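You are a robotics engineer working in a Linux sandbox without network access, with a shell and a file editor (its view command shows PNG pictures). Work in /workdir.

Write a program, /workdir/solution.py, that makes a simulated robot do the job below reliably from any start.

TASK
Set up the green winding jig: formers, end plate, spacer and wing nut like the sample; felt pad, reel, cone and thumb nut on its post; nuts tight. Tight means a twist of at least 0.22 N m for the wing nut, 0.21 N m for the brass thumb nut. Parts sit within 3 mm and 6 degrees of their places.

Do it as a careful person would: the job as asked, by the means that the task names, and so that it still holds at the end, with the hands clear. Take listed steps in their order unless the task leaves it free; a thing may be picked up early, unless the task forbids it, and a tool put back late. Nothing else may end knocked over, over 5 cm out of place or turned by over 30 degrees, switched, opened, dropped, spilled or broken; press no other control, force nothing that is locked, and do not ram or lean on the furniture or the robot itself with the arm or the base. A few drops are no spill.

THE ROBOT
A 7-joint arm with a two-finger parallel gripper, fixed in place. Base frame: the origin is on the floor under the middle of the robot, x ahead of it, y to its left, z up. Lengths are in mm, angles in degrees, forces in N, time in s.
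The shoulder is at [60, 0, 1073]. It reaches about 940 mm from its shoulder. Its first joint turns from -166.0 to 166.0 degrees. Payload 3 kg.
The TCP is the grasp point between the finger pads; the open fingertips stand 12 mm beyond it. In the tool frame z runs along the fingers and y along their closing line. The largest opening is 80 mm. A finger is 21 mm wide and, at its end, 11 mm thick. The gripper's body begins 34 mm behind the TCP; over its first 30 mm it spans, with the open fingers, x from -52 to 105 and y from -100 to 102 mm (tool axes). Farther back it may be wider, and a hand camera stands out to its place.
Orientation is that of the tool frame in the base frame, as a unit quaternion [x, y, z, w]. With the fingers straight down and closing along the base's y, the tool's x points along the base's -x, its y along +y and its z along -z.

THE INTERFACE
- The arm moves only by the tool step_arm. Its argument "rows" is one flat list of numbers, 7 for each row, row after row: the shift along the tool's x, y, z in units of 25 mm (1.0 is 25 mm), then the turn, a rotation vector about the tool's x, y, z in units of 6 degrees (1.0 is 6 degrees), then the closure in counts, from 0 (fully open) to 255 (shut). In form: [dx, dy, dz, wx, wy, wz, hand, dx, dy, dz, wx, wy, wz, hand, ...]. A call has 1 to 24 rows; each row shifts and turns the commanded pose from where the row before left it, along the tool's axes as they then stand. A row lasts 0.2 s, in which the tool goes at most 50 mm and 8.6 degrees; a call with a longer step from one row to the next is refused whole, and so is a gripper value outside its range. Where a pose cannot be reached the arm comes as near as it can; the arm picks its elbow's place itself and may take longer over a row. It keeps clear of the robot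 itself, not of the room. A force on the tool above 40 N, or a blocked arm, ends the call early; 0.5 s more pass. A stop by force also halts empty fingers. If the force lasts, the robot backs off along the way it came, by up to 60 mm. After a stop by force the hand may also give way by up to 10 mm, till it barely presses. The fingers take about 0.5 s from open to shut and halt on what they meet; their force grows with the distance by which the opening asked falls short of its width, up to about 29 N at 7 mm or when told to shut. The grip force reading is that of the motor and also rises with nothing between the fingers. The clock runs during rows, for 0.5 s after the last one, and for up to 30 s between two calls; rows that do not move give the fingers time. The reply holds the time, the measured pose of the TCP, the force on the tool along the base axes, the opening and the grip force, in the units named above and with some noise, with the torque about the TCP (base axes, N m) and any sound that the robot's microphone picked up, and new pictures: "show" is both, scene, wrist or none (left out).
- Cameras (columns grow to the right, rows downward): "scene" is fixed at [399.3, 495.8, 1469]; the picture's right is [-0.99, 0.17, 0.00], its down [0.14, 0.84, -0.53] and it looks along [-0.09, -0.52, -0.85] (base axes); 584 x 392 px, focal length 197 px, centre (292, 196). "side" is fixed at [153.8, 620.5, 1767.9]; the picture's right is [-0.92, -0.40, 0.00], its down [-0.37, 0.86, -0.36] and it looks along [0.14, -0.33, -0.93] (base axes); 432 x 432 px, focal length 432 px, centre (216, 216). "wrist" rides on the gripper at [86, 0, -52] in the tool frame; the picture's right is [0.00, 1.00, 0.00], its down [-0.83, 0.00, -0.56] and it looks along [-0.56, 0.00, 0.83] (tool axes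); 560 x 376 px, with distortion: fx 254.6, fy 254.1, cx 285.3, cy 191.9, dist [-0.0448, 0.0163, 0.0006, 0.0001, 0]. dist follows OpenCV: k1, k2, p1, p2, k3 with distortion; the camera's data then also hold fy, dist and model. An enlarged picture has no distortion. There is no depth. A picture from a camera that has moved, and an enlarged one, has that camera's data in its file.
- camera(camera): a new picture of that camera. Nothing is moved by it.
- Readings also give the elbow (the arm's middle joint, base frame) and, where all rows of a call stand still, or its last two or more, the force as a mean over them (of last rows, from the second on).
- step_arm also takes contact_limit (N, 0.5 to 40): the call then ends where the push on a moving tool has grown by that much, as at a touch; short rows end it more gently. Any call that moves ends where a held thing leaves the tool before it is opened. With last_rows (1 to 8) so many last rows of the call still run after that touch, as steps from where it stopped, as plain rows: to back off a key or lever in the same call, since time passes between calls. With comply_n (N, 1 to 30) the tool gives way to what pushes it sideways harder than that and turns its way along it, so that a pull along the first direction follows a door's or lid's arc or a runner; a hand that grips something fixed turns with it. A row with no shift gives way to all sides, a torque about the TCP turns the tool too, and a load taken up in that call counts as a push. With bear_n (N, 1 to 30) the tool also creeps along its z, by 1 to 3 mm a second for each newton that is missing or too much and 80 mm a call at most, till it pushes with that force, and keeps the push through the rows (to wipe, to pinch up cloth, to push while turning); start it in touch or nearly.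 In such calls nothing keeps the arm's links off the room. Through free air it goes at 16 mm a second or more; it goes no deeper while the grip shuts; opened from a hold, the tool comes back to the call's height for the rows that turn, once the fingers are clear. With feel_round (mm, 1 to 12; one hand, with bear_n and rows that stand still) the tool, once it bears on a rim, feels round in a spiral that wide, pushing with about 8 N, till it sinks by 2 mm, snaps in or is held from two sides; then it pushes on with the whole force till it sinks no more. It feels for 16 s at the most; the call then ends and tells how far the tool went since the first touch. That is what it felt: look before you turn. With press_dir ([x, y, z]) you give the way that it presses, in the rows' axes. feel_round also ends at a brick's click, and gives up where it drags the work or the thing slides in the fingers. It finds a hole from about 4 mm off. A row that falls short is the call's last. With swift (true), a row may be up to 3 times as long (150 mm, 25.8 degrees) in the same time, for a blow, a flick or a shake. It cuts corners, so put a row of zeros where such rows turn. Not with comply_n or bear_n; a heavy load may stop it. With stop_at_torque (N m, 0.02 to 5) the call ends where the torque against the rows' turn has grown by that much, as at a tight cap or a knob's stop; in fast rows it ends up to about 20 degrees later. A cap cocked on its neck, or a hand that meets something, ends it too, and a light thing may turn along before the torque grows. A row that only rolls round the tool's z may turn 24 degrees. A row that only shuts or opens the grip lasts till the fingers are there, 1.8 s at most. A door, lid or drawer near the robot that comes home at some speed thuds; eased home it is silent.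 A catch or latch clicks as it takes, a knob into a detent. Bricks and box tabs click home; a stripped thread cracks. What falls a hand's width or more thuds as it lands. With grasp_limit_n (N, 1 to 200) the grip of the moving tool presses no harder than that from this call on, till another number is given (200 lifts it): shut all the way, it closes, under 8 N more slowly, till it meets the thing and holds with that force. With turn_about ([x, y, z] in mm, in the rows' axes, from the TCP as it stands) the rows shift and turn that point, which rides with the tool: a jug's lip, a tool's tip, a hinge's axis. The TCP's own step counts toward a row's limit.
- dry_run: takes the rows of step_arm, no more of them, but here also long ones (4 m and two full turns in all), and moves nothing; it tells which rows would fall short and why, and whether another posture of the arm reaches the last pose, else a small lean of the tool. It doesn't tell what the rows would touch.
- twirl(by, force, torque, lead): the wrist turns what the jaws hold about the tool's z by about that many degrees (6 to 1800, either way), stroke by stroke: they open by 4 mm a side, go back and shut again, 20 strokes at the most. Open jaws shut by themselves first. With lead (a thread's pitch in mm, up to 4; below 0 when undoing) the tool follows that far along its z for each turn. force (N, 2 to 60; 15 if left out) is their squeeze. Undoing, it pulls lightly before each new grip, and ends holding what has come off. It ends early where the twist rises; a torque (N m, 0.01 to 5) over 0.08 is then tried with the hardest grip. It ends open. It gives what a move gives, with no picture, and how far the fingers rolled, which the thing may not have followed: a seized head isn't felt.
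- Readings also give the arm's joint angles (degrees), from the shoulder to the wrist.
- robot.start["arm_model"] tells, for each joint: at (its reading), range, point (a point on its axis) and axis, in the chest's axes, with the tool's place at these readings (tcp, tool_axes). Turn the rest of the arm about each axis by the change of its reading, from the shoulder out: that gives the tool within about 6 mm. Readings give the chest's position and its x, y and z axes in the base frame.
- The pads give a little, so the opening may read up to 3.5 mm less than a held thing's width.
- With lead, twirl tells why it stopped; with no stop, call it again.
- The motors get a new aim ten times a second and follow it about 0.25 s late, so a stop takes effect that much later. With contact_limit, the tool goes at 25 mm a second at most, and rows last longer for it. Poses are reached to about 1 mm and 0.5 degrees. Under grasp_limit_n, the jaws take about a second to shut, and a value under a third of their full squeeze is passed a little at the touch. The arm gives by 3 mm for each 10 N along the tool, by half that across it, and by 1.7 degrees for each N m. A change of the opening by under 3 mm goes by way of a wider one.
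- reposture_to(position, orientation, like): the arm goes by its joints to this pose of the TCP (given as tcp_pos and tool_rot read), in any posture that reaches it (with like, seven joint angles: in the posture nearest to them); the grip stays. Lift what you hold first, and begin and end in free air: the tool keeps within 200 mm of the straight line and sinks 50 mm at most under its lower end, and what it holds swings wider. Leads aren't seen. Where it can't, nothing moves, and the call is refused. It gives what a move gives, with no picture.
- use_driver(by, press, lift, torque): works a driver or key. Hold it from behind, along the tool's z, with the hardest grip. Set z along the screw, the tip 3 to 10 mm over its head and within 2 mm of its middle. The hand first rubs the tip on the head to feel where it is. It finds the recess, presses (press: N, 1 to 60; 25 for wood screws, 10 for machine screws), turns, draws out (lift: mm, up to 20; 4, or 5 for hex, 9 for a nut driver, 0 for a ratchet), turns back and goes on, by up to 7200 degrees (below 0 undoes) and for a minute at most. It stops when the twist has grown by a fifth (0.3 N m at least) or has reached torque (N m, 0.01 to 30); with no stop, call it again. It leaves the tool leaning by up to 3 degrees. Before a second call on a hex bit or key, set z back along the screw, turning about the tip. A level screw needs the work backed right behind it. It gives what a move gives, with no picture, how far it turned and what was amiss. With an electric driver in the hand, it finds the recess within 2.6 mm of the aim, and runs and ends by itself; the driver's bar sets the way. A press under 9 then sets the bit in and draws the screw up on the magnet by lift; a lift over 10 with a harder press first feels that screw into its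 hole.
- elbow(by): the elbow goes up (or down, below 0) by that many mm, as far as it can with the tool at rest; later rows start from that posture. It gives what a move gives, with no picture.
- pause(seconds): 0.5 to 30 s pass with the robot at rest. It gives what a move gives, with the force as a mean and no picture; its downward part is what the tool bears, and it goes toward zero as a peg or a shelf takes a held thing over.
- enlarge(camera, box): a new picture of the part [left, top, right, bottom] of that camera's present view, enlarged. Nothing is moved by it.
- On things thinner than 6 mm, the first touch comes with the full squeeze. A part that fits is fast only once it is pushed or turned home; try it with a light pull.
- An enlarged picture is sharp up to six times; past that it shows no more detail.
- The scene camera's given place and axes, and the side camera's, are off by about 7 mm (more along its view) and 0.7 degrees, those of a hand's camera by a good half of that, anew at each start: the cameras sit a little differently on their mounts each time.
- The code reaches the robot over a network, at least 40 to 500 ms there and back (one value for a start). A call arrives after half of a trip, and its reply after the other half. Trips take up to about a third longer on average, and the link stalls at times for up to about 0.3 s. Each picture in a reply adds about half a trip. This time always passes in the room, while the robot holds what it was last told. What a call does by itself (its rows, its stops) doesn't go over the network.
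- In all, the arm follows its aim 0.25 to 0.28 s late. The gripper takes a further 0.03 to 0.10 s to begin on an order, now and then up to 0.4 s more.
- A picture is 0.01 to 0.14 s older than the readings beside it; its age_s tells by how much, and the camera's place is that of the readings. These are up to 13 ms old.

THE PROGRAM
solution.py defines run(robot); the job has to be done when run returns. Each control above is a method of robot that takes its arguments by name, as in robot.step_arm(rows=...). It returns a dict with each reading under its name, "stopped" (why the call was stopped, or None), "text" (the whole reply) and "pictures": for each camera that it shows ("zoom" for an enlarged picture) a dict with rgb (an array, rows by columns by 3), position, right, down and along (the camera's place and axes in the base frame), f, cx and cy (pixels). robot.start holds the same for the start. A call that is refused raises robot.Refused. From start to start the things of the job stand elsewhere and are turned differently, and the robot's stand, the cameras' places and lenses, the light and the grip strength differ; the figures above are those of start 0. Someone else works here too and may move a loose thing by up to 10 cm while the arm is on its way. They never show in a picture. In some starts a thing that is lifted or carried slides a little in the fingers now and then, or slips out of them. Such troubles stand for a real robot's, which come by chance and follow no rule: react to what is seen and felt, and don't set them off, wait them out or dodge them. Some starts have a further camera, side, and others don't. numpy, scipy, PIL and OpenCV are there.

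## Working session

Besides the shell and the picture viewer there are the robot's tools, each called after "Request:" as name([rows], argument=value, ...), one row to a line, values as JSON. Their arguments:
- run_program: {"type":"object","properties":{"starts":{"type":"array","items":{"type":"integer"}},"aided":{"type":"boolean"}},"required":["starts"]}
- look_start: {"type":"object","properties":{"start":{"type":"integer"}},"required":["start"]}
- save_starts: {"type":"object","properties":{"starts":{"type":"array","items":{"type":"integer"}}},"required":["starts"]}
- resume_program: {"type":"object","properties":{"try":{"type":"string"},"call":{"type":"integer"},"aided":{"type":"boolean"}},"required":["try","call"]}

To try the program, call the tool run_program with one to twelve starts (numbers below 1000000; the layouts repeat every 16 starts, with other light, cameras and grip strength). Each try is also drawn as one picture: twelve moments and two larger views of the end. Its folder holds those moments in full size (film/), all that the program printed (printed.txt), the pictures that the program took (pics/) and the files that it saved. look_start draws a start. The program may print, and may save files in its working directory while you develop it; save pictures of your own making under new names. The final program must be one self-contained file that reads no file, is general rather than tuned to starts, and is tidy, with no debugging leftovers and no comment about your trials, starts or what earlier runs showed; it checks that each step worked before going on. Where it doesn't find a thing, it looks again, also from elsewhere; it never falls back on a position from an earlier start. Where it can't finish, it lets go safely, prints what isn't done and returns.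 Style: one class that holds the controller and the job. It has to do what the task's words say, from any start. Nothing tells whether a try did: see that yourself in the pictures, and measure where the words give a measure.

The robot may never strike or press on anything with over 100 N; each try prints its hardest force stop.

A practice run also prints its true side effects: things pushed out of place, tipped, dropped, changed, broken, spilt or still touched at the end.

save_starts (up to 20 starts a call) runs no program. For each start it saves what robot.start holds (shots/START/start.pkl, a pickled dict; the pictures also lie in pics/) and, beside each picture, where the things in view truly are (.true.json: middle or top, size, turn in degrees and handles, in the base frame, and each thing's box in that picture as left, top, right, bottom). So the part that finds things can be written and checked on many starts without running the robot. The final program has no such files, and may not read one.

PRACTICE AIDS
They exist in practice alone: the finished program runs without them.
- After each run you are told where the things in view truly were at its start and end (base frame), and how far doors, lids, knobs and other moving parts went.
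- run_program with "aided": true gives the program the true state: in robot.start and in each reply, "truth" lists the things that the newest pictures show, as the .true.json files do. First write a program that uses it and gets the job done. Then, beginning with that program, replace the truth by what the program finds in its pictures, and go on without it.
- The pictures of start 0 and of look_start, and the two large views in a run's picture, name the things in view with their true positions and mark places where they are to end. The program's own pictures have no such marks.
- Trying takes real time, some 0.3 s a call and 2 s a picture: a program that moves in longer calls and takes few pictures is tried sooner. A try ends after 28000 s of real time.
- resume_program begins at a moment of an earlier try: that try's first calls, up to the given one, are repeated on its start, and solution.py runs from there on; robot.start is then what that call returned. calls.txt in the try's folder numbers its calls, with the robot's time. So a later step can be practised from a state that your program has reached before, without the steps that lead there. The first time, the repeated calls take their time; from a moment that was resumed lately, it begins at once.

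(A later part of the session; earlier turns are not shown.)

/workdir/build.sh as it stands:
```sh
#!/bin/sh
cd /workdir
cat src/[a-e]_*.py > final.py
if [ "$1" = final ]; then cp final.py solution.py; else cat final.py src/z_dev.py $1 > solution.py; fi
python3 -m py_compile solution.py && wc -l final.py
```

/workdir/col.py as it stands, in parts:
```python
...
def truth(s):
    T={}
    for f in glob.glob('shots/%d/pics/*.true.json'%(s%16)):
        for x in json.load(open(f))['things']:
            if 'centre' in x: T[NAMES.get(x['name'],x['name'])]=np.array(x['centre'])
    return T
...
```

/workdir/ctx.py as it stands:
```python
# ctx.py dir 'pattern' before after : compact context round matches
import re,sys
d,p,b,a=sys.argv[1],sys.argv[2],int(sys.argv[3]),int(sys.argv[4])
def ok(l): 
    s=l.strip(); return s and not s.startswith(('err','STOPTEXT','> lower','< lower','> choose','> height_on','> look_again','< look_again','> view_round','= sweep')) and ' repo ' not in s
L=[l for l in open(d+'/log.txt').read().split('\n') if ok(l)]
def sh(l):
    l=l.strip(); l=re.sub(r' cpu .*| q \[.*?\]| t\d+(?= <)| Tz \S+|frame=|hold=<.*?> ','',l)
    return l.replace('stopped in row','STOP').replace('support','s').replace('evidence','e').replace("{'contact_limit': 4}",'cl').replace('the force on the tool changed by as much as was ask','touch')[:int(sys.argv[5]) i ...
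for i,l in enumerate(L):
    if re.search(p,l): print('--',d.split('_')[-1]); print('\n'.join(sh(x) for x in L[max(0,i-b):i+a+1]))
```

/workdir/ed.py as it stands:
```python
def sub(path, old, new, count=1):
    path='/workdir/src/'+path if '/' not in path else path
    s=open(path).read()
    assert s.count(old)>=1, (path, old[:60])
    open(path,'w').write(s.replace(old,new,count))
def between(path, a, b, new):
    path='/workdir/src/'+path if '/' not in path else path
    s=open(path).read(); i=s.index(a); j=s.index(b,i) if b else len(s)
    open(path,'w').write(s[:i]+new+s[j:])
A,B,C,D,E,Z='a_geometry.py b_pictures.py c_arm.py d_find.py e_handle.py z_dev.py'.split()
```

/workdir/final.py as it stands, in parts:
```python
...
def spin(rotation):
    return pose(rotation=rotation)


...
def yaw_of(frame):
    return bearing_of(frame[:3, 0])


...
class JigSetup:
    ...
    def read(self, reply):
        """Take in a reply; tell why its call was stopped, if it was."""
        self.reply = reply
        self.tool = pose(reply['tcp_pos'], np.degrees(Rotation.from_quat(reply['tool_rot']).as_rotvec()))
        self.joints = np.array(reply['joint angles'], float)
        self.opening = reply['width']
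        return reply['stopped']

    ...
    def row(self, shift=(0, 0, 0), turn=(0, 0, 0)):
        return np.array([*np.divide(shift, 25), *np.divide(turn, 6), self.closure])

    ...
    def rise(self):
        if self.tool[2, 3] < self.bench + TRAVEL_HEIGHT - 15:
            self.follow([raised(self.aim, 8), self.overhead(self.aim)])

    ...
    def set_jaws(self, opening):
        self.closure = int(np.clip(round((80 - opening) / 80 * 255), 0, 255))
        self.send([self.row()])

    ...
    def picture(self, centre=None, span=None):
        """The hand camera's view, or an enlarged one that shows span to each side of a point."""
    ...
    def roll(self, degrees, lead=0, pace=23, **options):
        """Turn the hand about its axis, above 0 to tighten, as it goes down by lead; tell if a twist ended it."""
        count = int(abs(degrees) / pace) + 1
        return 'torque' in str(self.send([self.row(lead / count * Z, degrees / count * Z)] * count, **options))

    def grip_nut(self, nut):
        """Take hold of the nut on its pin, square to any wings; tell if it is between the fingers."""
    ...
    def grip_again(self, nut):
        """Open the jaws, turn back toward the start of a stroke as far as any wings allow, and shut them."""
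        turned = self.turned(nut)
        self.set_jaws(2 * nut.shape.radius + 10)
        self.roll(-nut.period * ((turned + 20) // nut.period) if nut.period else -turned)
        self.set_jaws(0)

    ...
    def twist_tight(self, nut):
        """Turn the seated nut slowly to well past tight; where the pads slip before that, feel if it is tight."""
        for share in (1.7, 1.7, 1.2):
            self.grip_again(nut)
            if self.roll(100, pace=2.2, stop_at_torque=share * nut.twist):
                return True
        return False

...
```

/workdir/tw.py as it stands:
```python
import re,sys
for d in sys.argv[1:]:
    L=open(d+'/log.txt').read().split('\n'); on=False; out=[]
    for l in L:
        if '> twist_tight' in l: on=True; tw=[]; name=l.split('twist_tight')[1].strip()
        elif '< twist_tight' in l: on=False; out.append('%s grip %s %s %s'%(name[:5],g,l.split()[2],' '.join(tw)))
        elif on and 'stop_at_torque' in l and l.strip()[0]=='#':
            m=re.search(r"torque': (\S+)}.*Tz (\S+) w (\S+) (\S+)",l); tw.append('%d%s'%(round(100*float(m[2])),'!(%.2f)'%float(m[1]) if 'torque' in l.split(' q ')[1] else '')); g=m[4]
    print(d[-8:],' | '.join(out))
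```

```bash
cd /workdir && cat > tmp/e61.py <<'EOF'
from ed import *
sub(E, '''        for share in (1.7, 1.7, 1.2):
            self.grip_again(nut)
            if self.roll(100, pace=2.2, stop_at_torque=share * nut.twist):''', '''        for share in [1.7] * 4 + [1.25] * 2:
            self.grip_again(nut)
            if self.roll(52, pace=2.2, stop_at_torque=share * nut.twist):''')
EOF
PYTHONPATH=. python3 tmp/e61.py; ./build.sh; python3 ctx.py runs/040_start115 '> twist_tight thumb' 6 26 170 | head -80
```

```text
1450 final.py
-- start115
#441 step 6 {'stop_at_torque': 0.15} <493.3 411.1 859.8 y-110.9 t0.3> F [-2.5, -3.5, 2.6] w 28.0 23.4
#442 step 1  <493.8 412.3 859.7 y-110.9 t0.2> F [-0.6, -0.2, 1.2] w 41.3 0.1
#443 step 6  <494.4 413.4 860.2 y21.7 t0.1> F [0.2, -0.2, 0.2] w 41.3 0.0
#444 step 1  <494.7 412.0 859.5 y21.1 t0.1> F [1.0, -3.2, 0.6] w 28.6 23.9
#445 step 6 {'stop_at_torque': 0.15} <493.4 412.7 859.5 y-79.0 t0.3> F [-0.1, 2.0, 0.6] w 27.8 23.9 STOP 6: the torque grew by the amount asked; the commanded p
< turn_on True
> twist_tight thumb nut
#446 step 1  <493.7 411.8 859.5 y-79.1 t0.2> F [-0.1, 0.2, -0.5] w 41.0 0.0
#447 step 5  <493.4 412.1 859.4 y21.4 t0.1> F [-0.5, 0.1, -0.8] w 41.0 0.1
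#448 step 1  <493.7 411.6 859.4 y20.8 t0.1> F [0.2, -0.2, -0.6] w 28.9 23.7
#449 step 24 {'stop_at_torque': 0.357} <493.8 411.4 859.4 y-30.6 t0.1> F [-0.8, 0.1, 0.5] w 28.2 23.9
#450 step 22 {'stop_at_torque': 0.357} <493.5 411.4 859.5 y-79.0 t0.5> F [-0.5, -0.4, 1.1] w 28.5 23.8
#451 step 1  <493.5 411.5 859.5 y-79.0 t0.5> F [-0.1, 0.4, 0.2] w 41.4 0.2
#452 step 5  <493.4 411.7 859.5 y21.3 t0.3> F [-0.2, -0.2, 0.4] w 41.4 0.0
#453 step 1  <493.8 411.6 859.5 y21.1 t0.2> F [0.0, -1.0, -0.4] w 28.8 24.4
#454 step 24 {'stop_at_torque': 0.357} <493.4 411.6 859.6 y-30.5 t0.4> F [1.7, 0.1, 0.0] w 28.2 23.9
#455 step 22 {'stop_at_torque': 0.357} <493.4 411.9 859.7 y-78.7 t0.2> F [0.4, 0.6, 0.5] w 28.7 24.5
#456 step 1  <493.4 411.9 859.6 y-78.7 t0.2> F [-0.2, -0.1, 0.1] w 41.6 0.0
#457 step 5  <493.4 411.4 859.6 y21.6 t0.0> F [-0.1, -0.3, 0.1] w 41.6 0.0
#458 step 1  <493.3 411.5 859.7 y21.3 t0.0> F [-1.3, -0.2, 0.9] w 28.6 24.2
#459 step 24 {'stop_at_torque': 0.252} <493.8 411.3 859.7 y-30.5 t0.1> F [1.0, -0.6, 0.2] w 28.0 24.4
#460 step 22 {'stop_at_torque': 0.252} <493.3 412.1 859.6 y-78.2 t0.4> F [0.3, 0.9, -0.3] w 28.8 24.4
< twist_tight False
> leave_nut thumb nut
#461 step 1  <493.4 412.0 859.6 y-78.6 t0.4> F [0.6, -0.4, 0.0] w 41.5 0.0
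> look_at_pin thumb nut
#462 step 4  <494.2 411.6 905.2 y-78.4 t0.4> F [-0.3, 0.2, 0.6] w 41.5 0.0
= fit [view76] {<494.5 411.9 842.7 y-134.9 t0.0> s=0.89 e=87.71}
= fit [view76] {<494.9 410.6 844.7 y-134.9 t0.0> s=0.81 e=74.26}
< height_on_pin -0.88
< look_at_pin None
< leave_nut None
> install thumb nut
-- start115
#468 step 7 cl <493.8 412.8 859.6 y21.0 t0.2> F [0.1, -0.8, 0.3] w 41.5 0.1
#469 step 1  <494.3 411.7 859.7 y21.0 t0.1> F [0.4, -2.0, -0.2] w 28.3 23.8
< grip_nut True
> turn_on thumb nut 5
#470 step 6 {'stop_at_torque': 0.15} <494.4 411.7 859.7 y20.9 t0.1> F [1.7, -1.7, 0.1] w 28.4 24.1 STOP 2: the torque grew by the amount asked; the commanded p
< turn_on True
> twist_tight thumb nut
#471 step 1  <494.4 411.8 859.7 y20.9 t0.1> F [-0.3, 0.3, 0.4] w 41.7 0.2
#472 step 1  <494.4 411.7 859.7 y20.9 t0.1> F [0.0, -0.9, -0.6] w 41.7 0.0
#473 step 1  <494.4 411.7 859.7 y20.9 t0.1> F [0.4, 0.6, 0.0] w 28.4 23.5
#474 step 24 {'stop_at_torque': 0.357} <494.3 411.4 859.7 y-4.1 t0.2> F [-0.5, -1.2, 0.3] w 28.1 24.1 STOP 13: the torque grew by the amount asked; the commanded
< twist_tight True
> leave_nut thumb nut
#475 step 1  <494.3 411.5 859.7 y-4.1 t0.3> F [-0.6, -0.1, 0.4] w 41.1 0.0
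> look_at_pin thumb nut
#476 step 4  <494.4 411.4 905.3 y-4.1 t0.2> F [-0.2, -0.5, -0.2] w 41.1 0.0
= fit [view77] {<494.1 412.3 842.7 y-134.9 t0.0> s=0.89 e=87.40}
= fit [view77] {<495.6 412.2 844.7 y-134.9 t0.0> s=0.82 e=75.21}
< height_on_pin -0.10
< look_at_pin None
< leave_nut None
> install thumb nut
< height_on_pin -0.10
< install True
< tighten True
< work None
#478 step 1  <494.4 411.6 905.3 y-4.1 t0.2> F [1.0, 0.6, -0.1] w 80.0 0.1
#479 step 4  <494.0 411.4 1005.9 y-4.1 t0.1> F [0.4, -0.8, 0.2] w 80.0 0.0
< run None
END real 1165
```

```bash
cd /workdir && sed -i 's/\[1.7\] \* 4 + \[1.25\] \* 2/[1.7] * 4 + [1.2] * 2/' src/e_handle.py && ./build.sh
```

```text
1450 final.py
```

Request:
run_program(starts=[138,139,141,142,143,156,144,145,146,148,151,153])

```text
start 138: the program ran to its end; ended at 840 s after 450 calls; force stops 0; side effects: none; picture: runs/048_start138/film.png
truly, at the start (base frame, mm): largest former middle [615.0, 286.0, 767.0], turned -44.0 degrees; large former middle [515.0, 374.0, 767.0], turned 119.0 degrees; small former middle [737.0, 136.0, 767.0], turned 4.0 degrees; smallest former middle [595.0, 486.0, 767.0], turned -47.0 degrees; end plate middle [541.0, 561.0, 765.0], turned 142.0 degrees; aluminium spacer middle [474.0, 598.0, 768.0], turned -136.0 degrees; red felt pad middle [689.0, 361.0, 764.0], turned -73.0 degrees; copper reel middle [826.0, 226.0, 782.0], turned 138.0 degrees; black cone middle [327.0, 704.0, 768.0], turned -135.0 degrees; wing nut middle [634.0, 208.0, 768.0], turned 27.0 degrees; brass thumb nut middle [473.0, 630.0, 767.0], turned -24.0 degrees; cone holder middle [262.0, 643.0, 768.0], turned 45.0 degrees
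truly, at the end (base frame, mm): largest former middle [338.0, 567.0, 819.0], turned -45.0 degrees; large former middle [338.0, 567.0, 834.0], turned 135.0 degrees; small former middle [338.0, 567.0, 849.0], turned 135.0 degrees; smallest former middle [338.0, 567.0, 864.0], turned -45.0 degrees; end plate middle [338.0, 567.0, 877.0], turned 135.0 degrees; aluminium spacer middle [338.0, 567.0, 890.0], turned -130.0 degrees; red felt pad middle [422.0, 482.0, 784.0], turned 87.0 degrees; copper reel middle [424.0, 482.0, 810.0], turned -161.0 degrees; black cone middle [423.0, 482.0, 834.0], turned 42.0 degrees; wing nut middle [338.0, 567.0, 906.0], turned 151.0 degrees; brass thumb nut middle [423.0, 482.0, 849.0], turned 88.0 degrees; cone holder middle [262.0, 643.0, 768.0], turned 45.0 degrees; plastic tub middle [679.0, 665.0, 803.0], turned 135.0 degrees; parts tray middle [495.0, 778.0, 772.0], turned 135.0 degrees; sample former set middle [230.0, 746.0, 823.0], turned -45.0 degrees
The jig is set up and both nuts are tight.

start 139: the program ran to its end; ended at 742 s after 423 calls; force stops 0; side effects: none; picture: runs/048_start139/film.png
truly, at the start (base frame, mm): largest former middle [403.0, 199.0, 767.0], turned -38.0 degrees; large former middle [259.0, 356.0, 767.0], turned -125.0 degrees; small former middle [491.0, 98.0, 767.0], turned 27.0 degrees; smallest former middle [352.0, 289.0, 767.0], turned -43.0 degrees; end plate middle [337.0, 461.0, 765.0], turned -132.0 degrees; aluminium spacer middle [187.0, 624.0, 768.0], turned -146.0 degrees; red felt pad middle [555.0, 164.0, 764.0], turned 22.0 degrees; copper reel middle [427.0, 369.0, 782.0], turned -113.0 degrees; black cone middle [279.0, 536.0, 768.0],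 turned -20.0 degrees; wing nut middle [503.0, 248.0, 768.0], turned 93.0 degrees; brass thumb nut middle [133.0, 651.0, 767.0], turned -80.0 degrees
truly, at the end (base frame, mm): largest former middle [91.0, 532.0, 819.0], turned -45.0 degrees; large former middle [91.0, 532.0, 834.0], turned -45.0 degrees; small former middle [91.0, 532.0, 849.0], turned 135.0 degrees; smallest former middle [91.0, 532.0, 864.0], turned -46.0 degrees; end plate middle [90.0, 532.0, 877.0], turned -45.0 degrees; aluminium spacer middle [91.0, 532.0, 890.0], turned -138.0 degrees; red felt pad middle [176.0, 447.0, 784.0], turned 71.0 degrees; copper reel middle [176.0, 447.0, 810.0], turned -64.0 degrees; black cone middle [175.0, 447.0, 834.0], turned 12.0 degrees; wing nut middle [91.0, 532.0, 906.0], turned 143.0 degrees; brass thumb nut middle [175.0, 447.0, 849.0], turned -119.0 degrees; cone holder middle [14.0, 608.0, 768.0], turned 45.0 degrees; plastic tub middle [431.0, 629.0, 803.0], turned 135.0 degrees; parts tray middle [247.0, 742.0, 772.0], turned 135.0 degrees; sample former set middle [-18.0, 711.0, 823.0], turned -45.0 degrees
The jig is set up and both nuts are tight.

start 141: the program ran to its end; ended at 816 s after 466 calls; force stops 0; side effects: none; picture: runs/048_start141/film.png
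truly, at the start (base frame, mm): largest former middle [599.0, 107.0, 767.0], turned -51.0 degrees; large former middle [429.0, 237.0, 767.0], turned 104.0 degrees; small former middle [665.0, 29.0, 767.0], turned -58.0 degrees; smallest former middle [566.0, 217.0, 767.0], turned -50.0 degrees; end plate middle [448.0, 420.0, 765.0], turned 9.0 degrees; aluminium spacer middle [315.0, 256.0, 768.0], turned 38.0 degrees; red felt pad middle [652.0, 199.0, 764.0], turned -45.0 degrees; copper reel middle [556.0, 334.0, 782.0], turned -138.0 degrees; black cone middle [350.0, 527.0, 768.0], turned 57.0 degrees; wing nut middle [522.0, 148.0, 768.0], turned 157.0 degrees; brass thumb nut middle [91.0, 525.0, 767.0], turned 105.0 degrees
truly, at the end (base frame, mm): largest former middle [267.0, 426.0, 819.0], turned -45.0 degrees; large former middle [267.0, 426.0, 834.0], turned 135.0 degrees; small former middle [267.0, 426.0, 849.0], turned -45.0 degrees; smallest former middle [267.0, 425.0, 864.0], turned -45.0 degrees; end plate middle [267.0, 426.0, 877.0], turned -45.0 degrees; aluminium spacer middle [267.0, 426.0, 890.0], turned 53.0 degrees; red felt pad middle [352.0, 341.0, 784.0], turned 37.0 degrees; copper reel middle [353.0, 340.0, 810.0], turned -88.0 degrees; black cone middle [353.0, 341.0, 834.0], turned -28.0 degrees; wing nut middle [267.0, 426.0, 906.0], turned 153.0 degrees; brass thumb nut middle [352.0, 341.0, 849.0], turned 165.0 degrees; cone holder middle [191.0, 502.0, 768.0], turned 45.0 degrees; plastic tub middle [608.0, 523.0, 803.0], turned 135.0 degrees; parts tray middle [424.0, 636.0, 772.0], turned 135.0 degrees; sample former set middle [159.0, 605.0, 823.0], turned -45.0 degrees
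The jig is set up and both nuts are tight.

start 142: the program ran to its end; ended at 882 s after 504 calls; force stops 0; side effects: none; picture: runs/048_start142/film.png
truly, at the start (base frame, mm): largest former middle [239.0, -636.0, 767.0], turned -134.0 degrees; large former middle [418.0, -482.0, 767.0], turned 103.0 degrees; small former middle [154.0, -716.0, 767.0], turned -89.0 degrees; smallest former middle [355.0, -575.0, 767.0], turned -132.0 degrees; end plate middle [626.0, -440.0, 765.0], turned 68.0 degrees; aluminium spacer middle [268.0, -553.0, 768.0], turned -53.0 degrees; red felt pad middle [530.0, -518.0, 764.0], turned 5.0 degrees; copper reel middle [300.0, -762.0, 782.0], turned -134.0 degrees; black cone middle [469.0, -327.0, 768.0], turned -38.0 degrees; wing nut middle [459.0, -596.0, 768.0], turned 88.0 degrees; brass thumb nut middle [650.0, -437.0, 777.0], turned -128.0 degrees
truly, at the end (base frame, mm): largest former middle [567.0, -338.0, 819.0], turned -135.0 degrees; large former middle [567.0, -338.0, 834.0], turned 45.0 degrees; small former middle [567.0, -338.0, 849.0], turned 45.0 degrees; smallest former middle [567.0, -338.0, 864.0], turned -135.0 degrees; end plate middle [567.0, -338.0, 877.0], turned 45.0 degrees; aluminium spacer middle [568.0, -339.0, 890.0], turned 13.0 degrees; red felt pad middle [482.0, -422.0, 784.0], turned 73.0 degrees; copper reel middle [481.0, -423.0, 810.0], turned -41.0 degrees; black cone middle [482.0, -423.0, 834.0], turned 12.0 degrees; wing nut middle [567.0, -338.0, 906.0], turned -167.0 degrees; brass thumb nut middle [482.0, -423.0, 849.0], turned 108.0 degrees; cone holder middle [643.0, -262.0, 768.0], turned -45.0 degrees; plastic tub middle [665.0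, -679.0, 803.0], turned 45.0 degrees; parts tray middle [778.0, -495.0, 772.0], turned 45.0 degrees; sample former set middle [746.0, -230.0, 823.0], turned -135.0 degrees
The jig is set up and both nuts are tight.

start 143: the program ran to its end; ended at 891 s after 487 calls; force stops 0; side effects: none; picture: runs/048_start143/film.png
truly, at the start (base frame, mm): largest former middle [620.0, -292.0, 767.0], turned -96.0 degrees; large former middle [569.0, -76.0, 767.0], turned -17.0 degrees; small former middle [782.0, -142.0, 767.0], turned -133.0 degrees; smallest former middle [632.0, -198.0, 767.0], turned -91.0 degrees; end plate middle [787.0, -25.0, 765.0], turned -61.0 degrees; aluminium spacer middle [726.0, 153.0, 768.0], turned 101.0 degrees; red felt pad middle [588.0, -430.0, 764.0], turned 3.0 degrees; copper reel middle [727.0, -360.0, 782.0], turned -91.0 degrees; black cone middle [588.0, 151.0, 780.0], turned 6.0 degrees; wing nut middle [726.0, -461.0, 768.0], turned -159.0 degrees; brass thumb nut middle [681.0, 230.0, 772.0], turned 126.0 degrees
truly, at the end (base frame, mm): largest former middle [640.0, 162.0, 819.0], turned -90.0 degrees; large former middle [640.0, 162.0, 834.0], turned 90.0 degrees; small former middle [640.0, 162.0, 849.0], turned -90.0 degrees; smallest former middle [640.0, 162.0, 864.0], turned -90.0 degrees; end plate middle [640.0, 162.0, 877.0], turned -90.0 degrees; aluminium spacer middle [640.0, 162.0, 890.0], turned 169.0 degrees; red felt pad middle [640.0, 43.0, 784.0], turned 52.0 degrees; copper reel middle [640.0, 42.0, 810.0], turned -11.0 degrees; black cone middle [640.0, 42.0, 834.0], turned -112.0 degrees; wing nut middle [640.0, 162.0, 906.0], turned -74.0 degrees; brass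 thumb nut middle [640.0, 42.0, 849.0], turned 170.0 degrees; cone holder middle [640.0, 270.0, 768.0], turned 0.0 degrees; plastic tub middle [950.0, -10.0, 803.0], turned 90.0 degrees; parts tray middle [900.0, 200.0, 772.0], turned 90.0 degrees; sample former set middle [690.0, 365.0, 823.0], turned -90.0 degrees
The jig is set up and both nuts are tight.

start 156: the program ran to its end; ended at 720 s after 424 calls; force stops 0; side effects: none; picture: runs/048_start156/film.png
truly, at the start (base frame, mm): largest former middle [427.0, 576.0, 767.0], turned -4.0 degrees; large former middle [316.0, 739.0, 767.0], turned -48.0 degrees; small former middle [532.0, 659.0, 767.0], turned -3.0 degrees; smallest former middle [306.0, 577.0, 767.0], turned -6.0 degrees; end plate middle [199.0, 743.0, 765.0], turned 175.0 degrees; aluminium spacer middle [185.0, 662.0, 768.0], turned -155.0 degrees; red felt pad middle [445.0, 691.0, 764.0], turned 119.0 degrees; copper reel middle [602.0, 535.0, 782.0], turned 12.0 degrees; black cone middle [140.0, 515.0, 768.0], turned 124.0 degrees; wing nut middle [523.0, 532.0, 768.0], turned 132.0 degrees; brass thumb nut middle [80.0, 692.0, 767.0], turned 51.0 degrees
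truly, at the end (base frame, mm): largest former middle [-12.0, 590.0, 819.0], turned 0.0 degrees; large former middle [-12.0, 590.0, 834.0], turned 0.0 degrees; small former middle [-12.0, 590.0, 849.0], turned 0.0 degrees; smallest former middle [-12.0, 590.0, 864.0], turned 0.0 degrees; end plate middle [-12.0, 590.0, 877.0], turned 180.0 degrees; aluminium spacer middle [-12.0, 590.0, 890.0], turned -141.0 degrees; red felt pad middle [108.0, 591.0, 784.0], turned -133.0 degrees; copper reel middle [108.0, 590.0, 810.0], turned 63.0 degrees; black cone middle [108.0, 590.0, 834.0], turned 163.0 degrees; wing nut middle [-12.0, 590.0, 906.0], turned 6.0 degrees; brass thumb nut middle [108.0, 590.0, 849.0], turned 23.0 degrees; cone holder middle [-120.0, 590.0, 768.0], turned 90.0 degrees; plastic tub middle [160.0, 900.0, 803.0], turned 180.0 degrees; parts tray middle [-50.0, 850.0, 772.0], turned -180.0 degrees; sample former set middle [-215.0, 640.0, 823.0], turned 0.0 degrees
The jig is set up and both nuts are tight.

start 144: the program ran to its end; ended at 822 s after 440 calls; force stops 0; side effects: none; picture: runs/048_start144/film.png
truly, at the start (base frame, mm): largest former middle [484.0, 265.0, 767.0], turned -32.0 degrees; large former middle [326.0, 416.0, 767.0], turned 106.0 degrees; small former middle [557.0, 146.0, 767.0], turned -103.0 degrees; smallest former middle [395.0, 324.0, 767.0], turned -39.0 degrees; end plate middle [372.0, 531.0, 765.0], turned -139.0 degrees; aluminium spacer middle [472.0, 511.0, 768.0], turned -56.0 degrees; red felt pad middle [550.0, 366.0, 764.0], turned -57.0 degrees; copper reel middle [602.0, 320.0, 782.0], turned -45.0 degrees; black cone middle [243.0, 615.0, 770.0], turned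 -157.0 degrees; wing nut middle [447.0, 445.0, 768.0], turned 58.0 degrees; brass thumb nut middle [230.0, 446.0, 773.0], turned 8.0 degrees
truly, at the end (base frame, mm): largest former middle [161.0, 602.0, 819.0], turned -45.0 degrees; large former middle [161.0, 603.0, 834.0], turned 135.0 degrees; small former middle [161.0, 603.0, 849.0], turned -45.0 degrees; smallest former middle [161.0, 603.0, 864.0], turned -45.0 degrees; end plate middle [161.0, 603.0, 877.0], turned -45.0 degrees; aluminium spacer middle [161.0, 603.0, 890.0], turned -28.0 degrees; red felt pad middle [246.0, 518.0, 784.0], turned 65.0 degrees; copper reel middle [246.0, 517.0, 810.0], turned 37.0 degrees; black cone middle [246.0, 517.0, 834.0], turned -162.0 degrees; wing nut middle [161.0, 602.0, 906.0], turned 171.0 degrees; brass thumb nut middle [246.0, 518.0, 849.0], turned -31.0 degrees; cone holder middle [85.0, 679.0, 768.0], turned 45.0 degrees; plastic tub middle [502.0, 700.0, 803.0], turned 135.0 degrees; parts tray middle [318.0, 813.0, 772.0], turned 135.0 degrees; sample former set middle [53.0, 781.0, 823.0], turned -45.0 degrees
The jig is set up and both nuts are tight.

start 145: the program ran to its end; ended at 834 s after 442 calls; force stops 0; side effects: none; picture: runs/048_start145/film.png
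truly, at the start (base frame, mm): largest former middle [677.0, 255.0, 767.0], turned 21.0 degrees; large former middle [523.0, 203.0, 767.0], turned 152.0 degrees; small former middle [863.0, 11.0, 767.0], turned -29.0 degrees; smallest former middle [643.0, 92.0, 767.0], turned -144.0 degrees; end plate middle [561.0, 391.0, 765.0], turned 55.0 degrees; aluminium spacer middle [715.0, 36.0, 768.0], turned -93.0 degrees; red felt pad middle [774.0, -64.0, 764.0], turned -4.0 degrees; copper reel middle [729.0, 142.0, 782.0], turned -55.0 degrees; black cone middle [489.0, 461.0, 768.0], turned 13.0 degrees; wing nut middle [555.0, 306.0, 768.0], turned 103.0 degrees; brass thumb nut middle [408.0, 540.0, 767.0], turned 96.0 degrees
truly, at the end (base frame, mm): largest former middle [373.0, 390.0, 819.0], turned 135.0 degrees; large former middle [373.0, 390.0, 834.0], turned 135.0 degrees; small former middle [373.0, 391.0, 849.0], turned -45.0 degrees; smallest former middle [373.0, 391.0, 864.0], turned -45.0 degrees; end plate middle [373.0, 390.0, 877.0], turned 135.0 degrees; aluminium spacer middle [374.0, 391.0, 890.0], turned -44.0 degrees; red felt pad middle [458.0, 306.0, 784.0], turned 45.0 degrees; copper reel middle [458.0, 305.0, 810.0], turned 1.0 degrees; black cone middle [458.0, 305.0, 834.0], turned -38.0 degrees; wing nut middle [373.0, 390.0, 906.0], turned -41.0 degrees; brass thumb nut middle [458.0, 305.0, 849.0], turned 76.0 degrees; cone holder middle [340.0, 506.0, 768.0], turned 37.0 degrees; plastic tub middle [714.0, 488.0, 803.0], turned 135.0 degrees; parts tray middle [530.0, 601.0, 772.0], turned 135.0 degrees; sample former set middle [265.0, 569.0, 823.0], turned -45.0 degrees
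The jig is set up and both nuts are tight.

start 146: the program ran to its end; ended at 896 s after 464 calls; force stops 0; side effects: none; picture: runs/048_start146/film.png
truly, at the start (base frame, mm): largest former middle [701.0, -307.0, 767.0], turned -93.0 degrees; large former middle [825.0, -70.0, 767.0], turned -59.0 degrees; small former middle [692.0, -468.0, 767.0], turned 180.0 degrees; smallest former middle [689.0, -166.0, 767.0], turned 83.0 degrees; end plate middle [807.0, 101.0, 765.0], turned -162.0 degrees; aluminium spacer middle [697.0, -98.0, 768.0], turned 125.0 degrees; red felt pad middle [773.0, -495.0, 764.0], turned -141.0 degrees; copper reel middle [792.0, -415.0, 782.0], turned -82.0 degrees; black cone middle [844.0, 62.0, 773.0], turned 53.0 degrees; wing nut middle [799.0, -221.0, 768.0], turned 49.0 degrees; brass thumb nut middle [768.0, 186.0, 767.0], turned -114.0 degrees
truly, at the end (base frame, mm): largest former middle [690.0, 112.0, 819.0], turned -90.0 degrees; large former middle [690.0, 112.0, 834.0], turned -90.0 degrees; small former middle [690.0, 112.0, 849.0], turned -90.0 degrees; smallest former middle [690.0, 112.0, 864.0], turned 90.0 degrees; end plate middle [690.0, 112.0, 877.0], turned -92.0 degrees; aluminium spacer middle [691.0, 112.0, 890.0], turned 142.0 degrees; red felt pad middle [690.0, -7.0, 784.0], turned -121.0 degrees; copper reel middle [690.0, -7.0, 810.0], turned 62.0 degrees; black cone middle [690.0, -8.0, 834.0], turned -58.0 degrees; wing nut middle [690.0, 112.0, 906.0], turned 67.0 degrees; brass thumb nut middle [690.0, -8.0, 849.0], turned -114.0 degrees; cone holder middle [690.0, 220.0, 768.0], turned 0.0 degrees; plastic tub middle [1000.0, -60.0, 803.0], turned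 90.0 degrees; parts tray middle [950.0, 151.0, 772.0], turned 90.0 degrees; sample former set middle [740.0, 315.0, 823.0], turned -90.0 degrees
The jig is set up and both nuts are tight.

start 148: the program ran to its end; ended at 863 s after 446 calls; force stops 0; side effects: none; picture: runs/048_start148/film.png
truly, at the start (base frame, mm): largest former middle [301.0, 535.0, 767.0], turned 57.0 degrees; large former middle [200.0, 454.0, 767.0], turned -116.0 degrees; small former middle [366.0, 240.0, 767.0], turned -55.0 degrees; smallest former middle [287.0, 330.0, 767.0], turned -54.0 degrees; end plate middle [394.0, 429.0, 765.0], turned -46.0 degrees; aluminium spacer middle [122.0, 390.0, 768.0], turned 160.0 degrees; red felt pad middle [486.0, 261.0, 764.0], turned 5.0 degrees; copper reel middle [455.0, 152.0, 782.0], turned 114.0 degrees; black cone middle [43.0, 686.0, 768.0], turned 64.0 degrees; wing nut middle [215.0, 609.0, 768.0], turned 125.0 degrees; brass thumb nut middle [149.0, 479.0, 775.0], turned -114.0 degrees; oil can middle [562.0, 364.0, 853.0], turned 155.0 degrees; plastic tub middle [361.0, 700.0, 803.0], turned 135.0 degrees; rewound fan stator middle [566.0, 566.0, 837.0], turned -155.0 degrees; rewound fan bottom cover middle [566.0, 566.0, 778.0], turned -155.0 degrees
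truly, at the end (base frame, mm): largest former middle [20.0, 602.0, 819.0], turned 135.0 degrees; large former middle [20.0, 602.0, 834.0], turned -45.0 degrees; small former middle [20.0, 602.0, 849.0], turned -45.0 degrees; smallest former middle [20.0, 603.0, 864.0], turned -45.0 degrees; end plate middle [19.0, 602.0, 877.0], turned -45.0 degrees; aluminium spacer middle [19.0, 603.0, 890.0], turned 169.0 degrees; red felt pad middle [105.0, 518.0, 784.0], turned 57.0 degrees; copper reel middle [105.0, 518.0, 810.0], turned 174.0 degrees; black cone middle [105.0, 518.0, 834.0], turned -34.0 degrees; wing nut middle [20.0, 602.0, 906.0], turned 179.0 degrees; brass thumb nut middle [105.0, 518.0, 849.0], turned 54.0 degrees; cone holder middle [-57.0, 679.0, 768.0], turned 45.0 degrees; plastic tub middle [361.0, 700.0, 803.0], turned 135.0 degrees; parts tray middle [177.0, 813.0, 772.0], turned 135.0 degrees; sample former set middle [-88.0, 781.0, 823.0], turned -45.0 degrees
The jig is set up and both nuts are tight.

start 151: the program ran to its end; ended at 990 s after 464 calls; force stops 0; side effects: none; picture: runs/048_start151/film.png
truly, at the start (base frame, mm): largest former middle [181.0, -638.0, 767.0], turned -128.0 degrees; large former middle [367.0, -425.0, 767.0], turned -96.0 degrees; small former middle [98.0, -708.0, 767.0], turned 70.0 degrees; smallest former middle [237.0, -538.0, 767.0], turned 132.0 degrees; end plate middle [553.0, -447.0, 765.0], turned 57.0 degrees; aluminium spacer middle [288.0, -613.0, 768.0], turned 13.0 degrees; red felt pad middle [392.0, -631.0, 764.0], turned -63.0 degrees; copper reel middle [202.0, -770.0, 782.0], turned -140.0 degrees; black cone middle [447.0, -526.0, 768.0], turned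 74.0 degrees; wing nut middle [337.0, -678.0, 768.0], turned -3.0 degrees; brass thumb nut middle [571.0, -363.0, 767.0], turned 144.0 degrees
truly, at the end (base frame, mm): largest former middle [532.0, -303.0, 819.0], turned -135.0 degrees; large former middle [532.0, -303.0, 834.0], turned -135.0 degrees; small former middle [532.0, -303.0, 849.0], turned 45.0 degrees; smallest former middle [532.0, -303.0, 864.0], turned -135.0 degrees; end plate middle [532.0, -303.0, 877.0], turned 46.0 degrees; aluminium spacer middle [532.0, -303.0, 890.0], turned 59.0 degrees; red felt pad middle [447.0, -388.0, 784.0], turned -12.0 degrees; copper reel middle [447.0, -388.0, 810.0], turned -89.0 degrees; black cone middle [447.0, -388.0, 834.0], turned 83.0 degrees; wing nut middle [532.0, -303.0, 906.0], turned 26.0 degrees; brass thumb nut middle [447.0, -387.0, 849.0], turned -177.0 degrees; cone holder middle [608.0, -226.0, 768.0], turned -45.0 degrees; plastic tub middle [629.0, -643.0, 803.0], turned 45.0 degrees; parts tray middle [742.0, -460.0, 772.0], turned 45.0 degrees; sample former set middle [711.0, -194.0, 823.0], turned -135.0 degrees
The jig is set up and both nuts are tight.

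start 153: the program ran to its end; ended at 852 s after 473 calls; force stops 0; side effects: none; picture: runs/048_start153/film.png
truly, at the start (base frame, mm): largest former middle [745.0, 142.0, 767.0], turned -45.0 degrees; large former middle [567.0, 245.0, 767.0], turned -123.0 degrees; small former middle [828.0, 40.0, 767.0], turned -5.0 degrees; smallest former middle [694.0, 289.0, 767.0], turned -59.0 degrees; end plate middle [587.0, 499.0, 765.0], turned -137.0 degrees; aluminium spacer middle [519.0, 541.0, 768.0], turned -152.0 degrees; red felt pad middle [837.0, 286.0, 764.0], turned 97.0 degrees; copper reel middle [629.0, 373.0, 782.0], turned 145.0 degrees; black cone middle [469.0, 594.0, 768.0], turned 177.0 degrees; wing nut middle [874.0, 145.0, 768.0], turned 172.0 degrees; brass thumb nut middle [415.0, 396.0, 770.0], turned -114.0 degrees; sample former set middle [336.0, 640.0, 823.0], turned -45.0 degrees; cone holder middle [368.0, 537.0, 768.0], turned 45.0 degrees
truly, at the end (base frame, mm): largest former middle [444.0, 461.0, 819.0], turned -45.0 degrees; large former middle [444.0, 461.0, 834.0], turned -45.0 degrees; small former middle [444.0, 461.0, 849.0], turned -45.0 degrees; smallest former middle [444.0, 461.0, 864.0], turned -45.0 degrees; end plate middle [444.0, 461.0, 877.0], turned -45.0 degrees; aluminium spacer middle [444.0, 461.0, 890.0], turned -148.0 degrees; red felt pad middle [529.0, 377.0, 784.0], turned -97.0 degrees; copper reel middle [530.0, 376.0, 810.0], turned 144.0 degrees; black cone middle [529.0, 376.0, 834.0], turned -125.0 degrees; wing nut middle [444.0, 461.0, 906.0], turned -47.0 degrees; brass thumb nut middle [529.0, 376.0, 849.0], turned 65.0 degrees; cone holder middle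 [368.0, 537.0, 768.0], turned 45.0 degrees; plastic tub middle [785.0, 559.0, 803.0], turned 135.0 degrees; parts tray middle [601.0, 672.0, 772.0], turned 135.0 degrees; sample former set middle [336.0, 640.0, 823.0], turned -45.0 degrees
The jig is set up and both nuts are tight.
```

```bash
cd /workdir; python3 sm.py runs/048_start*; python3 tw.py runs/048*
```

```text
start138 survey |clear p(cone) DROP x set_down p(cone) x set_down p(cone) x set_down |largeforme p |largeforme p f |smallforme p DROP put_on_pin-FAIL find p |smallforme p |endplate p f |space p |wingnut p run_down |feltpad p |reel p |cone p |thumbnut p run_down ||T wingnut |wingnut |wingnut ||T thumbnut |thumbnut |thumbnut END real 1242 cpu 87
start139 survey x |clear |largeforme p f |largeforme p f |smallforme p f |smallforme p |endplate p |space p f |wingnut p x set_down p f run_down |feltpad p f |reel p |cone p |thumbnut p run_down ||T wingnut |wingnut |wingnut ||T thumbnut |thumbnut |thumbnut END real 1173 cpu 103
start141 survey x |clear |largeforme p |largeforme p f |smallforme PICKFAIL find p |smallforme p f |endplate p |space p |wingnut p DROP put_on_pin-FAIL x find p run_down |feltpad p DROP put_on_pin-FAIL find p |reel p |cone p |thumbnut p x set_down p run_down ||T wingnut |wingnut |wingnut ||T thumbnut |thumbnut |thumbnut END real 1292 cpu 132
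start142 survey x x |clear p(thumbnut) x set_down p(cone) x set_down |largeforme p |largeforme p |smallforme p |smallforme p |endplate p |space p DROP put_on_pin-FAIL X X find p x set_down p DROP put_on_pin-FAIL find p |wingnut p f run_down |feltpad p |reel p x set_down p |cone p |thumbnut p run_down ||T wingnut |wingnut |wingnut ||T thumbnut |thumbnut |thumbnut END real 1374 cpu 133
start143 survey x x x |clear p(cone) x set_down p(thumbnut) x set_down p(space) x set_down |largeforme p |largeforme p f |smallforme p |smallforme p |endplate p |space p |wingnut p x set_down p run_down |feltpad p |reel p |cone p |thumbnut PICKFAIL find p run_down ||T wingnut |wingnut |wingnut ||T thumbnut |thumbnut |thumbnut END real 1309 cpu 102
start144 survey x x |clear p(thumbnut) x set_down p(cone) x set_down |largeforme p |largeforme p f |smallforme p f |smallforme p |endplate p |space p f |wingnut p run_down |feltpad p |reel p |cone p f |thumbnut p run_down ||T wingnut |wingnut |wingnut ||T thumbnut |thumbnut |thumbnut END real 1299 cpu 117
start145 survey |clear |largeforme p f |largeforme p f |smallforme p DROP set_down find p f |smallforme p f |endplate PICKFAIL find p |space p f |wingnut p x set_down p run_down |feltpad p |reel p |cone p f |thumbnut p run_down ||T wingnut |wingnut |wingnut ||T thumbnut |thumbnut |thumbnut END real 1291 cpu 72
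start146 survey x x |clear p(cone) x set_down p(thumbnut) x set_down |largeforme p |largeforme p |smallforme p |smallforme p f |endplate p f f |space p |wingnut p f run_down |feltpad p x set_down p |reel p x set_down p |cone p |thumbnut p run_down ||T wingnut |wingnut |wingnut ||T thumbnut |thumbnut |thumbnut END real 1394 cpu 188
start148 survey x x x |clear p(thumbnut) x set_down p(cone) x set_down |largeforme p f |largeforme p |smallforme p f |smallforme p |endplate p |space p |wingnut p run_down |feltpad p |reel p |cone p f |thumbnut p f run_down ||T wingnut |wingnut |wingnut ||T thumbnut |thumbnut |thumbnut END real 1358 cpu 107
start151 survey x x |clear p(thumbnut) x set_down |largeforme p f |largeforme p |smallforme p |smallforme p |endplate p f |space p |wingnut p DROP set_down X x find p x set_down p run_down |feltpad p f |reel p |cone p |thumbnut p f run_down ||T wingnut |wingnut |wingnut ||T thumbnut |thumbnut |thumbnut END real 1494 cpu 138
start153 survey x x |clear p(thumbnut) x set_down p(cone) x set_down |largeforme p |largeforme p |smallforme p |smallforme p f |endplate p |space p f |wingnut p x set_down p f run_down |feltpad p x set_down p |reel p |cone p |thumbnut p f run_down ||T wingnut |wingnut |wingnut ||T thumbnut |thumbnut |thumbnut END real 1365 cpu 139
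start156 REFUSED REFUSED survey x x |clear |largeforme p |largeforme p |smallforme p x set_down PICKFAIL find p |smallforme p f |endplate p f |space p |wingnut p f run_down |feltpad p |reel p |cone p f |thumbnut p run_down ||T wingnut |wingnut |wingnut ||T thumbnut |thumbnut |thumbnut END real 1163 cpu 89
start138 wing  grip 34.5 True 23!(0.37) | thumb grip 34.0 True -4!(0.36)
start139 wing  grip 25.2 True 31 10!(0.37) | thumb grip 25.3 True -3!(0.36)
start141 wing  grip 36.5 True 24 -4!(0.37) | thumb grip 37.9 True -25!(0.36)
start142 wing  grip 30.2 True 23 14!(0.37) | thumb grip 29.8 True 6!(0.36)
start143 wing  grip 37.7 True 21 2!(0.37) | thumb grip 39.4 True -21!(0.36)
start144 wing  grip 30.1 True 3!(0.37) | thumb grip 29.7 True 0!(0.36)
start145 wing  grip 44.9 True 8 0!(0.37) | thumb grip 44.1 True -9!(0.36)
start146 wing  grip 35.3 True 9 23 1!(0.37) | thumb grip 32.7 True -7!(0.36)
start148 wing  grip 38.2 True 17 2!(0.37) | thumb grip 38.1 True -1!(0.36)
start151 wing  grip 40.3 True 37 -4!(0.37) | thumb grip 43.1 True -10!(0.36)
start153 wing  grip 40.4 True 19 -5!(0.37) | thumb grip 39.7 True -7!(0.36)
start156 wing  grip 42.8 True 2!(0.37) | thumb grip 42.2 True -27!(0.36)
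```

```bash
cd /workdir && for s in 156 141; do grep -A14 '> twist_tight thumb' runs/048_start$s/log.txt | cut -c1-420 | sed 's/ q \[[^]]*\]//' ; done; cat xgrip.py | head -50; cat xres.py; ls runs/048_start156/state*
```

```text
       > twist_tight thumb nut 
         #416 step 1  t707 <108.4 590.4 859.5 y2.1 t0.2> F [-0.1, -0.4, 0.0] Tz -0.01 w 42.0 0.1  
           err [1.6, 0.5, 0.2] [0.0, 0.0, 0.2]
         #417 step 3  t708 <108.3 590.5 859.5 y66.8 t0.5> F [0.2, 0.6, -0.5] Tz -0.02 w 42.0 0.0  
           err [1.5, 0.6, 0.2] [-0.1, -0.3, 0.8]
         #418 step 1  t709 <108.1 590.5 859.3 y66.2 t0.5> F [-0.5, -0.2, 0.1] Tz 0.06 w 28.3 43.0  
           err [1.3, 0.6, 0.0] [-0.2, -0.2, 0.2]
         #419 step 24 {'stop_at_torque': 0.357} t715 <108.0 590.1 859.3 y36.8 t0.2> F [-0.2, -2.0, 1.7] Tz -0.27 w 27.5 42.2 stopped in row 15: the torque grew by the amount asked; the commanded  
           STOPTEXT stopped in row 15: the torque grew by the amount asked; the commanded pose is now the measured one
       < twist_tight True cpu 0.0 real 1157
       > leave_nut thumb nut 
         #420 step 1  t716 <108.0 590.1 859.2 y37.2 t0.1> F [0.7, 0.5, 0.0] Tz -0.01 w 42.0 0.1  
           err [0.0, 0.0, -0.1] [0.0, -0.1, 0.4]
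         > look_at_pin thumb nut 
           #421 step 4  t717 <107.8 589.9 905.2 y37.2 t0.1> F [0.8, -0.1, 0.2] Tz 0.02 w 42.0 0.0  
       > twist_tight thumb nut 
         #458 step 1  t803 <352.4 340.9 859.3 y-73.6 t0.1> F [0.7, -0.5, -0.6] Tz -0.02 w 42.0 0.1  
           err [0.1, 1.1, 0.1] [0.0, -0.0, -0.0]
         #459 step 5  t804 <352.1 341.2 858.8 y21.2 t0.0> F [-0.8, 1.1, -0.9] Tz -0.01 w 42.0 0.0  
           err [-0.2, 1.4, -0.4] [-0.1, 0.1, 0.1]
         #460 step 1  t805 <352.3 340.7 858.4 y20.9 t0.0> F [-0.4, -0.2, 0.3] Tz -0.02 w 28.0 37.9  
           err [0.0, 0.9, -0.8] [-0.1, 0.1, -0.2]
         #461 step 24 {'stop_at_torque': 0.357} t810 <352.3 340.6 858.4 y-0.5 t0.2> F [0.4, 0.1, 0.2] Tz -0.25 w 27.6 37.9 stopped in row 11: the torque grew by the amount asked; the commanded  
           STOPTEXT stopped in row 11: the torque grew by the amount asked; the commanded pose is now the measured one
       < twist_tight True cpu 0.0 real 1287
       > leave_nut thumb nut 
         #462 step 1  t812 <352.3 340.6 858.4 y-0.0 t0.2> F [-1.1, 0.1, -0.1] Tz 0.0 w 41.7 0.1  
           err [0.0, 0.0, 0.0] [0.0, 0.0, 0.5]
         > look_at_pin thumb nut 
           #463 step 4  t813 <352.2 340.7 905.4 y-0.0 t0.2> F [-0.7, -0.4, 0.3] Tz 0.04 w 41.7 0.1  

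def run(robot):
    job = JigSetup(_Spy(robot))
    try:
        job.map_bench(job.find_jig())
        part = job.parts[8]
        hills = job.hills(job.relief(job.things(part)))
        grasp = job.plan_grasp(part, hills)
        job.approach(job.hover_over(hills, grasp.tool, grasp.opening), grasp.opening)
        for h in (42, 38, 36, 35, 34, 32, 28, 22):
            job.lower(raised(grasp.tool, h - 42))
            job.set_jaws(0)
            print('reel', h, round(job.tool[2, 3] - job.bench, 1), job.opening, job.reply['finger_force'], job.reply['ft_force'])
            if h in (35, 28): job.picture(moved(part.frame, part.shape.middle), 50)
            job.set_jaws(grasp.opening)
        job.rise()
    except Exception: note(_tb.format_exc()); print(_tb.format_exc()[-600:])

import glob as _glob
def run(robot):
    job = JigSetup(_Spy(robot))
    state = _pickle.load(open(STATE, 'rb'))
    for k in 'chain chest tool joints opening aim'.split(): state.pop(k)
    state['chain'] = job.chain
    vars(job).update(state); job.aim = job.tool
    try: STEPS(job)
    except Exception: note(_tb.format_exc()); print(_tb.format_exc()[-600:])
    note('END real %.0f cpu %.0f' % (_time.time() - _t0, _time.process_time()))
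runs/048_start156/state_cone_282.pkl
runs/048_start156/state_end_plate_155.pkl
runs/048_start156/state_felt_pad_252.pkl
runs/048_start156/state_large_former_74.pkl
runs/048_start156/state_largest_former_60.pkl
runs/048_start156/state_reel_267.pkl
runs/048_start156/state_small_former_89.pkl
runs/048_start156/state_smallest_former_137.pkl
runs/048_start156/state_spacer_173.pkl
runs/048_start156/state_thumb_nut_300.pkl
runs/048_start156/state_thumb_nut_400.pkl
runs/048_start156/state_thumb_nut_422.pkl
runs/048_start156/state_wing_nut_188.pkl
runs/048_start156/state_wing_nut_374.pkl
runs/048_start156/state_wing_nut_400.pkl
```

```bash
cd /workdir && tail -3 runs/048_start156/calls.txt | cut -c1-150; tail -2 runs/047_start131/calls.txt | cut -c1-150; ls runs/047_start131/state_thumb*; cat > xtw.py <<'EOF'

STATE = '/workdir/runs/048_start156/state_thumb_nut_422.pkl'
def STEPS(job):
    for *_, nut in job.stacks[::-1]:
        nut.mounted = True
        print(nut.name, job.grip_nut(nut), job.reply['finger_force'])
        y0 = yaw_of(job.tool); out = []
        for i in range(26):
            r = job.robot.step_arm(rows=np.ravel([job.row(turn=.6 * Z)] + [job.row()] * 2).tolist(), show='wrist' if i % 2 else 'none')
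            job.read(r)
            t = [t for n, t in job.robot.truth.items() if nut.name in n]
            out.append('%.1f:%.2f%s' % (y0 - yaw_of(job.tool), r['torque'][2], '(%s)' % t[0]['yaw'] if t and i % 2 else ''))
            if r['torque'][2] > .5: break
        print(' '.join(out))
        job.aim = job.tool
        job.set_jaws(2 * nut.shape.radius + 10); job.rise()
EOF
./build.sh "xres.py xtw.py"
```

```text
420 717.1 s enlarge
421 718.3 s step_arm
422 719.7 s step_arm
484 805.7 s step_arm
485 807.1 s step_arm
runs/047_start131/state_thumb_nut_328.pkl
runs/047_start131/state_thumb_nut_451.pkl
runs/047_start131/state_thumb_nut_483.pkl
1450 final.py
```

Request:
resume_program(try="048_start156", call=424, aided=true)

```text
refused: call: 1 to 422 in that try
```

Request:
resume_program(try="048_start156", call=422, aided=true)

```text
start 156: the program ran to its end; ended at 795 s after 66 calls; force stops 0; side effects: none; picture: runs/049_start156/film.png
truly, at the start (base frame, mm): largest former middle [427.0, 576.0, 767.0], turned -4.0 degrees; large former middle [316.0, 739.0, 767.0], turned -48.0 degrees; small former middle [532.0, 659.0, 767.0], turned -3.0 degrees; smallest former middle [306.0, 577.0, 767.0], turned -6.0 degrees; end plate middle [199.0, 743.0, 765.0], turned 175.0 degrees; aluminium spacer middle [185.0, 662.0, 768.0], turned -155.0 degrees; red felt pad middle [445.0, 691.0, 764.0], turned 119.0 degrees; copper reel middle [602.0, 535.0, 782.0], turned 12.0 degrees; black cone middle [140.0, 515.0, 768.0], turned 124.0 degrees; wing nut middle [523.0, 532.0, 768.0], turned 132.0 degrees; brass thumb nut middle [80.0, 692.0, 767.0], turned 51.0 degrees
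truly, at the end (base frame, mm): largest former middle [-12.0, 590.0, 819.0], turned 0.0 degrees; large former middle [-12.0, 590.0, 834.0], turned 0.0 degrees; small former middle [-12.0, 590.0, 849.0], turned 0.0 degrees; smallest former middle [-12.0, 590.0, 864.0], turned 0.0 degrees; end plate middle [-12.0, 590.0, 877.0], turned 180.0 degrees; aluminium spacer middle [-12.0, 590.0, 890.0], turned -141.0 degrees; red felt pad middle [108.0, 590.0, 784.0], turned -131.0 degrees; copper reel middle [108.0, 589.0, 810.0], turned 62.0 degrees; black cone middle [108.0, 590.0, 834.0], turned 163.0 degrees; wing nut middle [-12.0, 590.0, 906.0], turned 6.0 degrees; brass thumb nut middle [108.0, 590.0, 849.0], turned 17.0 degrees; cone holder middle [-120.0, 590.0, 768.0], turned 90.0 degrees; sample former set middle [-215.0, 640.0, 823.0], turned 0.0 degrees; parts tray middle [-50.0, 850.0, 772.0], turned -180.0 degrees; plastic tub middle [160.0, 900.0, 803.0], turned 180.0 degrees
thumb nut True 43.1
0.4:0.08 0.6:0.14(25.0) 1.4:0.19 1.8:0.24(24.0) 2.5:0.10 3.3:0.21(24.0) 3.5:0.23 4.2:0.25(23.0) 4.9:0.24 5.6:0.24(22.0) 6.1:0.23 6.4:0.17(22.0) 7.0:0.34 7.6:0.18(21.0) 8.3:0.43 9.0:0.24(20.0) 9.5:0.27 10.0:0.21(19.0) 10.6:0.30 11.1:0.45(19.0) 11.8:0.41 12.3:0.39(18.0) 12.9:0.40 13.5:0.26(17.0) 14.0:0.44 14.6:0.29(17.0)
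wing nut True 43.2
0.3:0.13 0.9:0.08(6.0) 1.6:0.08 1.9:0.10(6.0) 2.9:0.07 3.6:0.10(6.0) 4.1:0.11 4.6:0.02(6.0) 5.0:0.09 5.8:0.07(6.0) 6.5:0.04 7.0:0.08(6.0) 7.7:0.00 8.1:0.03(6.0) 8.9:0.09 9.4:0.00(6.0) 10.2:0.03 10.7:-0.05(6.0) 11.3:-0.06 11.9:-0.13(6.0) 12.5:-0.02 13.1:-0.06(6.0) 13.6:-0.09 14.3:-0.09(6.0) 15.0:-0.05 15.7:-0.01(6.0)
```

```bash
cd /workdir && cat > xtw.py <<'EOF'

STATE = '/workdir/runs/048_start156/state_thumb_nut_422.pkl'
def STEPS(job):
    def step(nut, deg, pic=True):
        r = job.robot.step_arm(rows=job.row(turn=deg * Z).tolist(), show='wrist' if pic else 'none'); job.read(r)
        job.aim = job.aim @ spin(deg * Z)
        t = [t for n, t in job.robot.truth.items() if nut.name in n]
        return '%.0f:%.2f(%.0f)' % (yaw_of(job.tool), r['torque'][2], t[0]['yaw'])
    for *_, nut in job.stacks[::-1]:
        nut.mounted = True
        job.picture()
        print(nut.name, [t for n, t in job.robot.truth.items() if nut.name in n])
        print(job.grip_nut(nut), job.reply['finger_force'], step(nut, 0))
        if nut.period:
            print('fwd', ' '.join(step(nut, 2.5) for i in range(22)))
            job.roll(-55)
        print('back', ' '.join(step(nut, -5) for i in range(24 if nut.period else 12)))
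        if nut.period: job.roll(55)
        print('fwd', ' '.join(step(nut, 3) for i in range(44 if nut.period else 30)))
        job.aim = job.tool
        job.set_jaws(2 * nut.shape.radius + 10); job.rise()
EOF
./build.sh "xres.py xtw.py"
```

```text
1450 final.py
```

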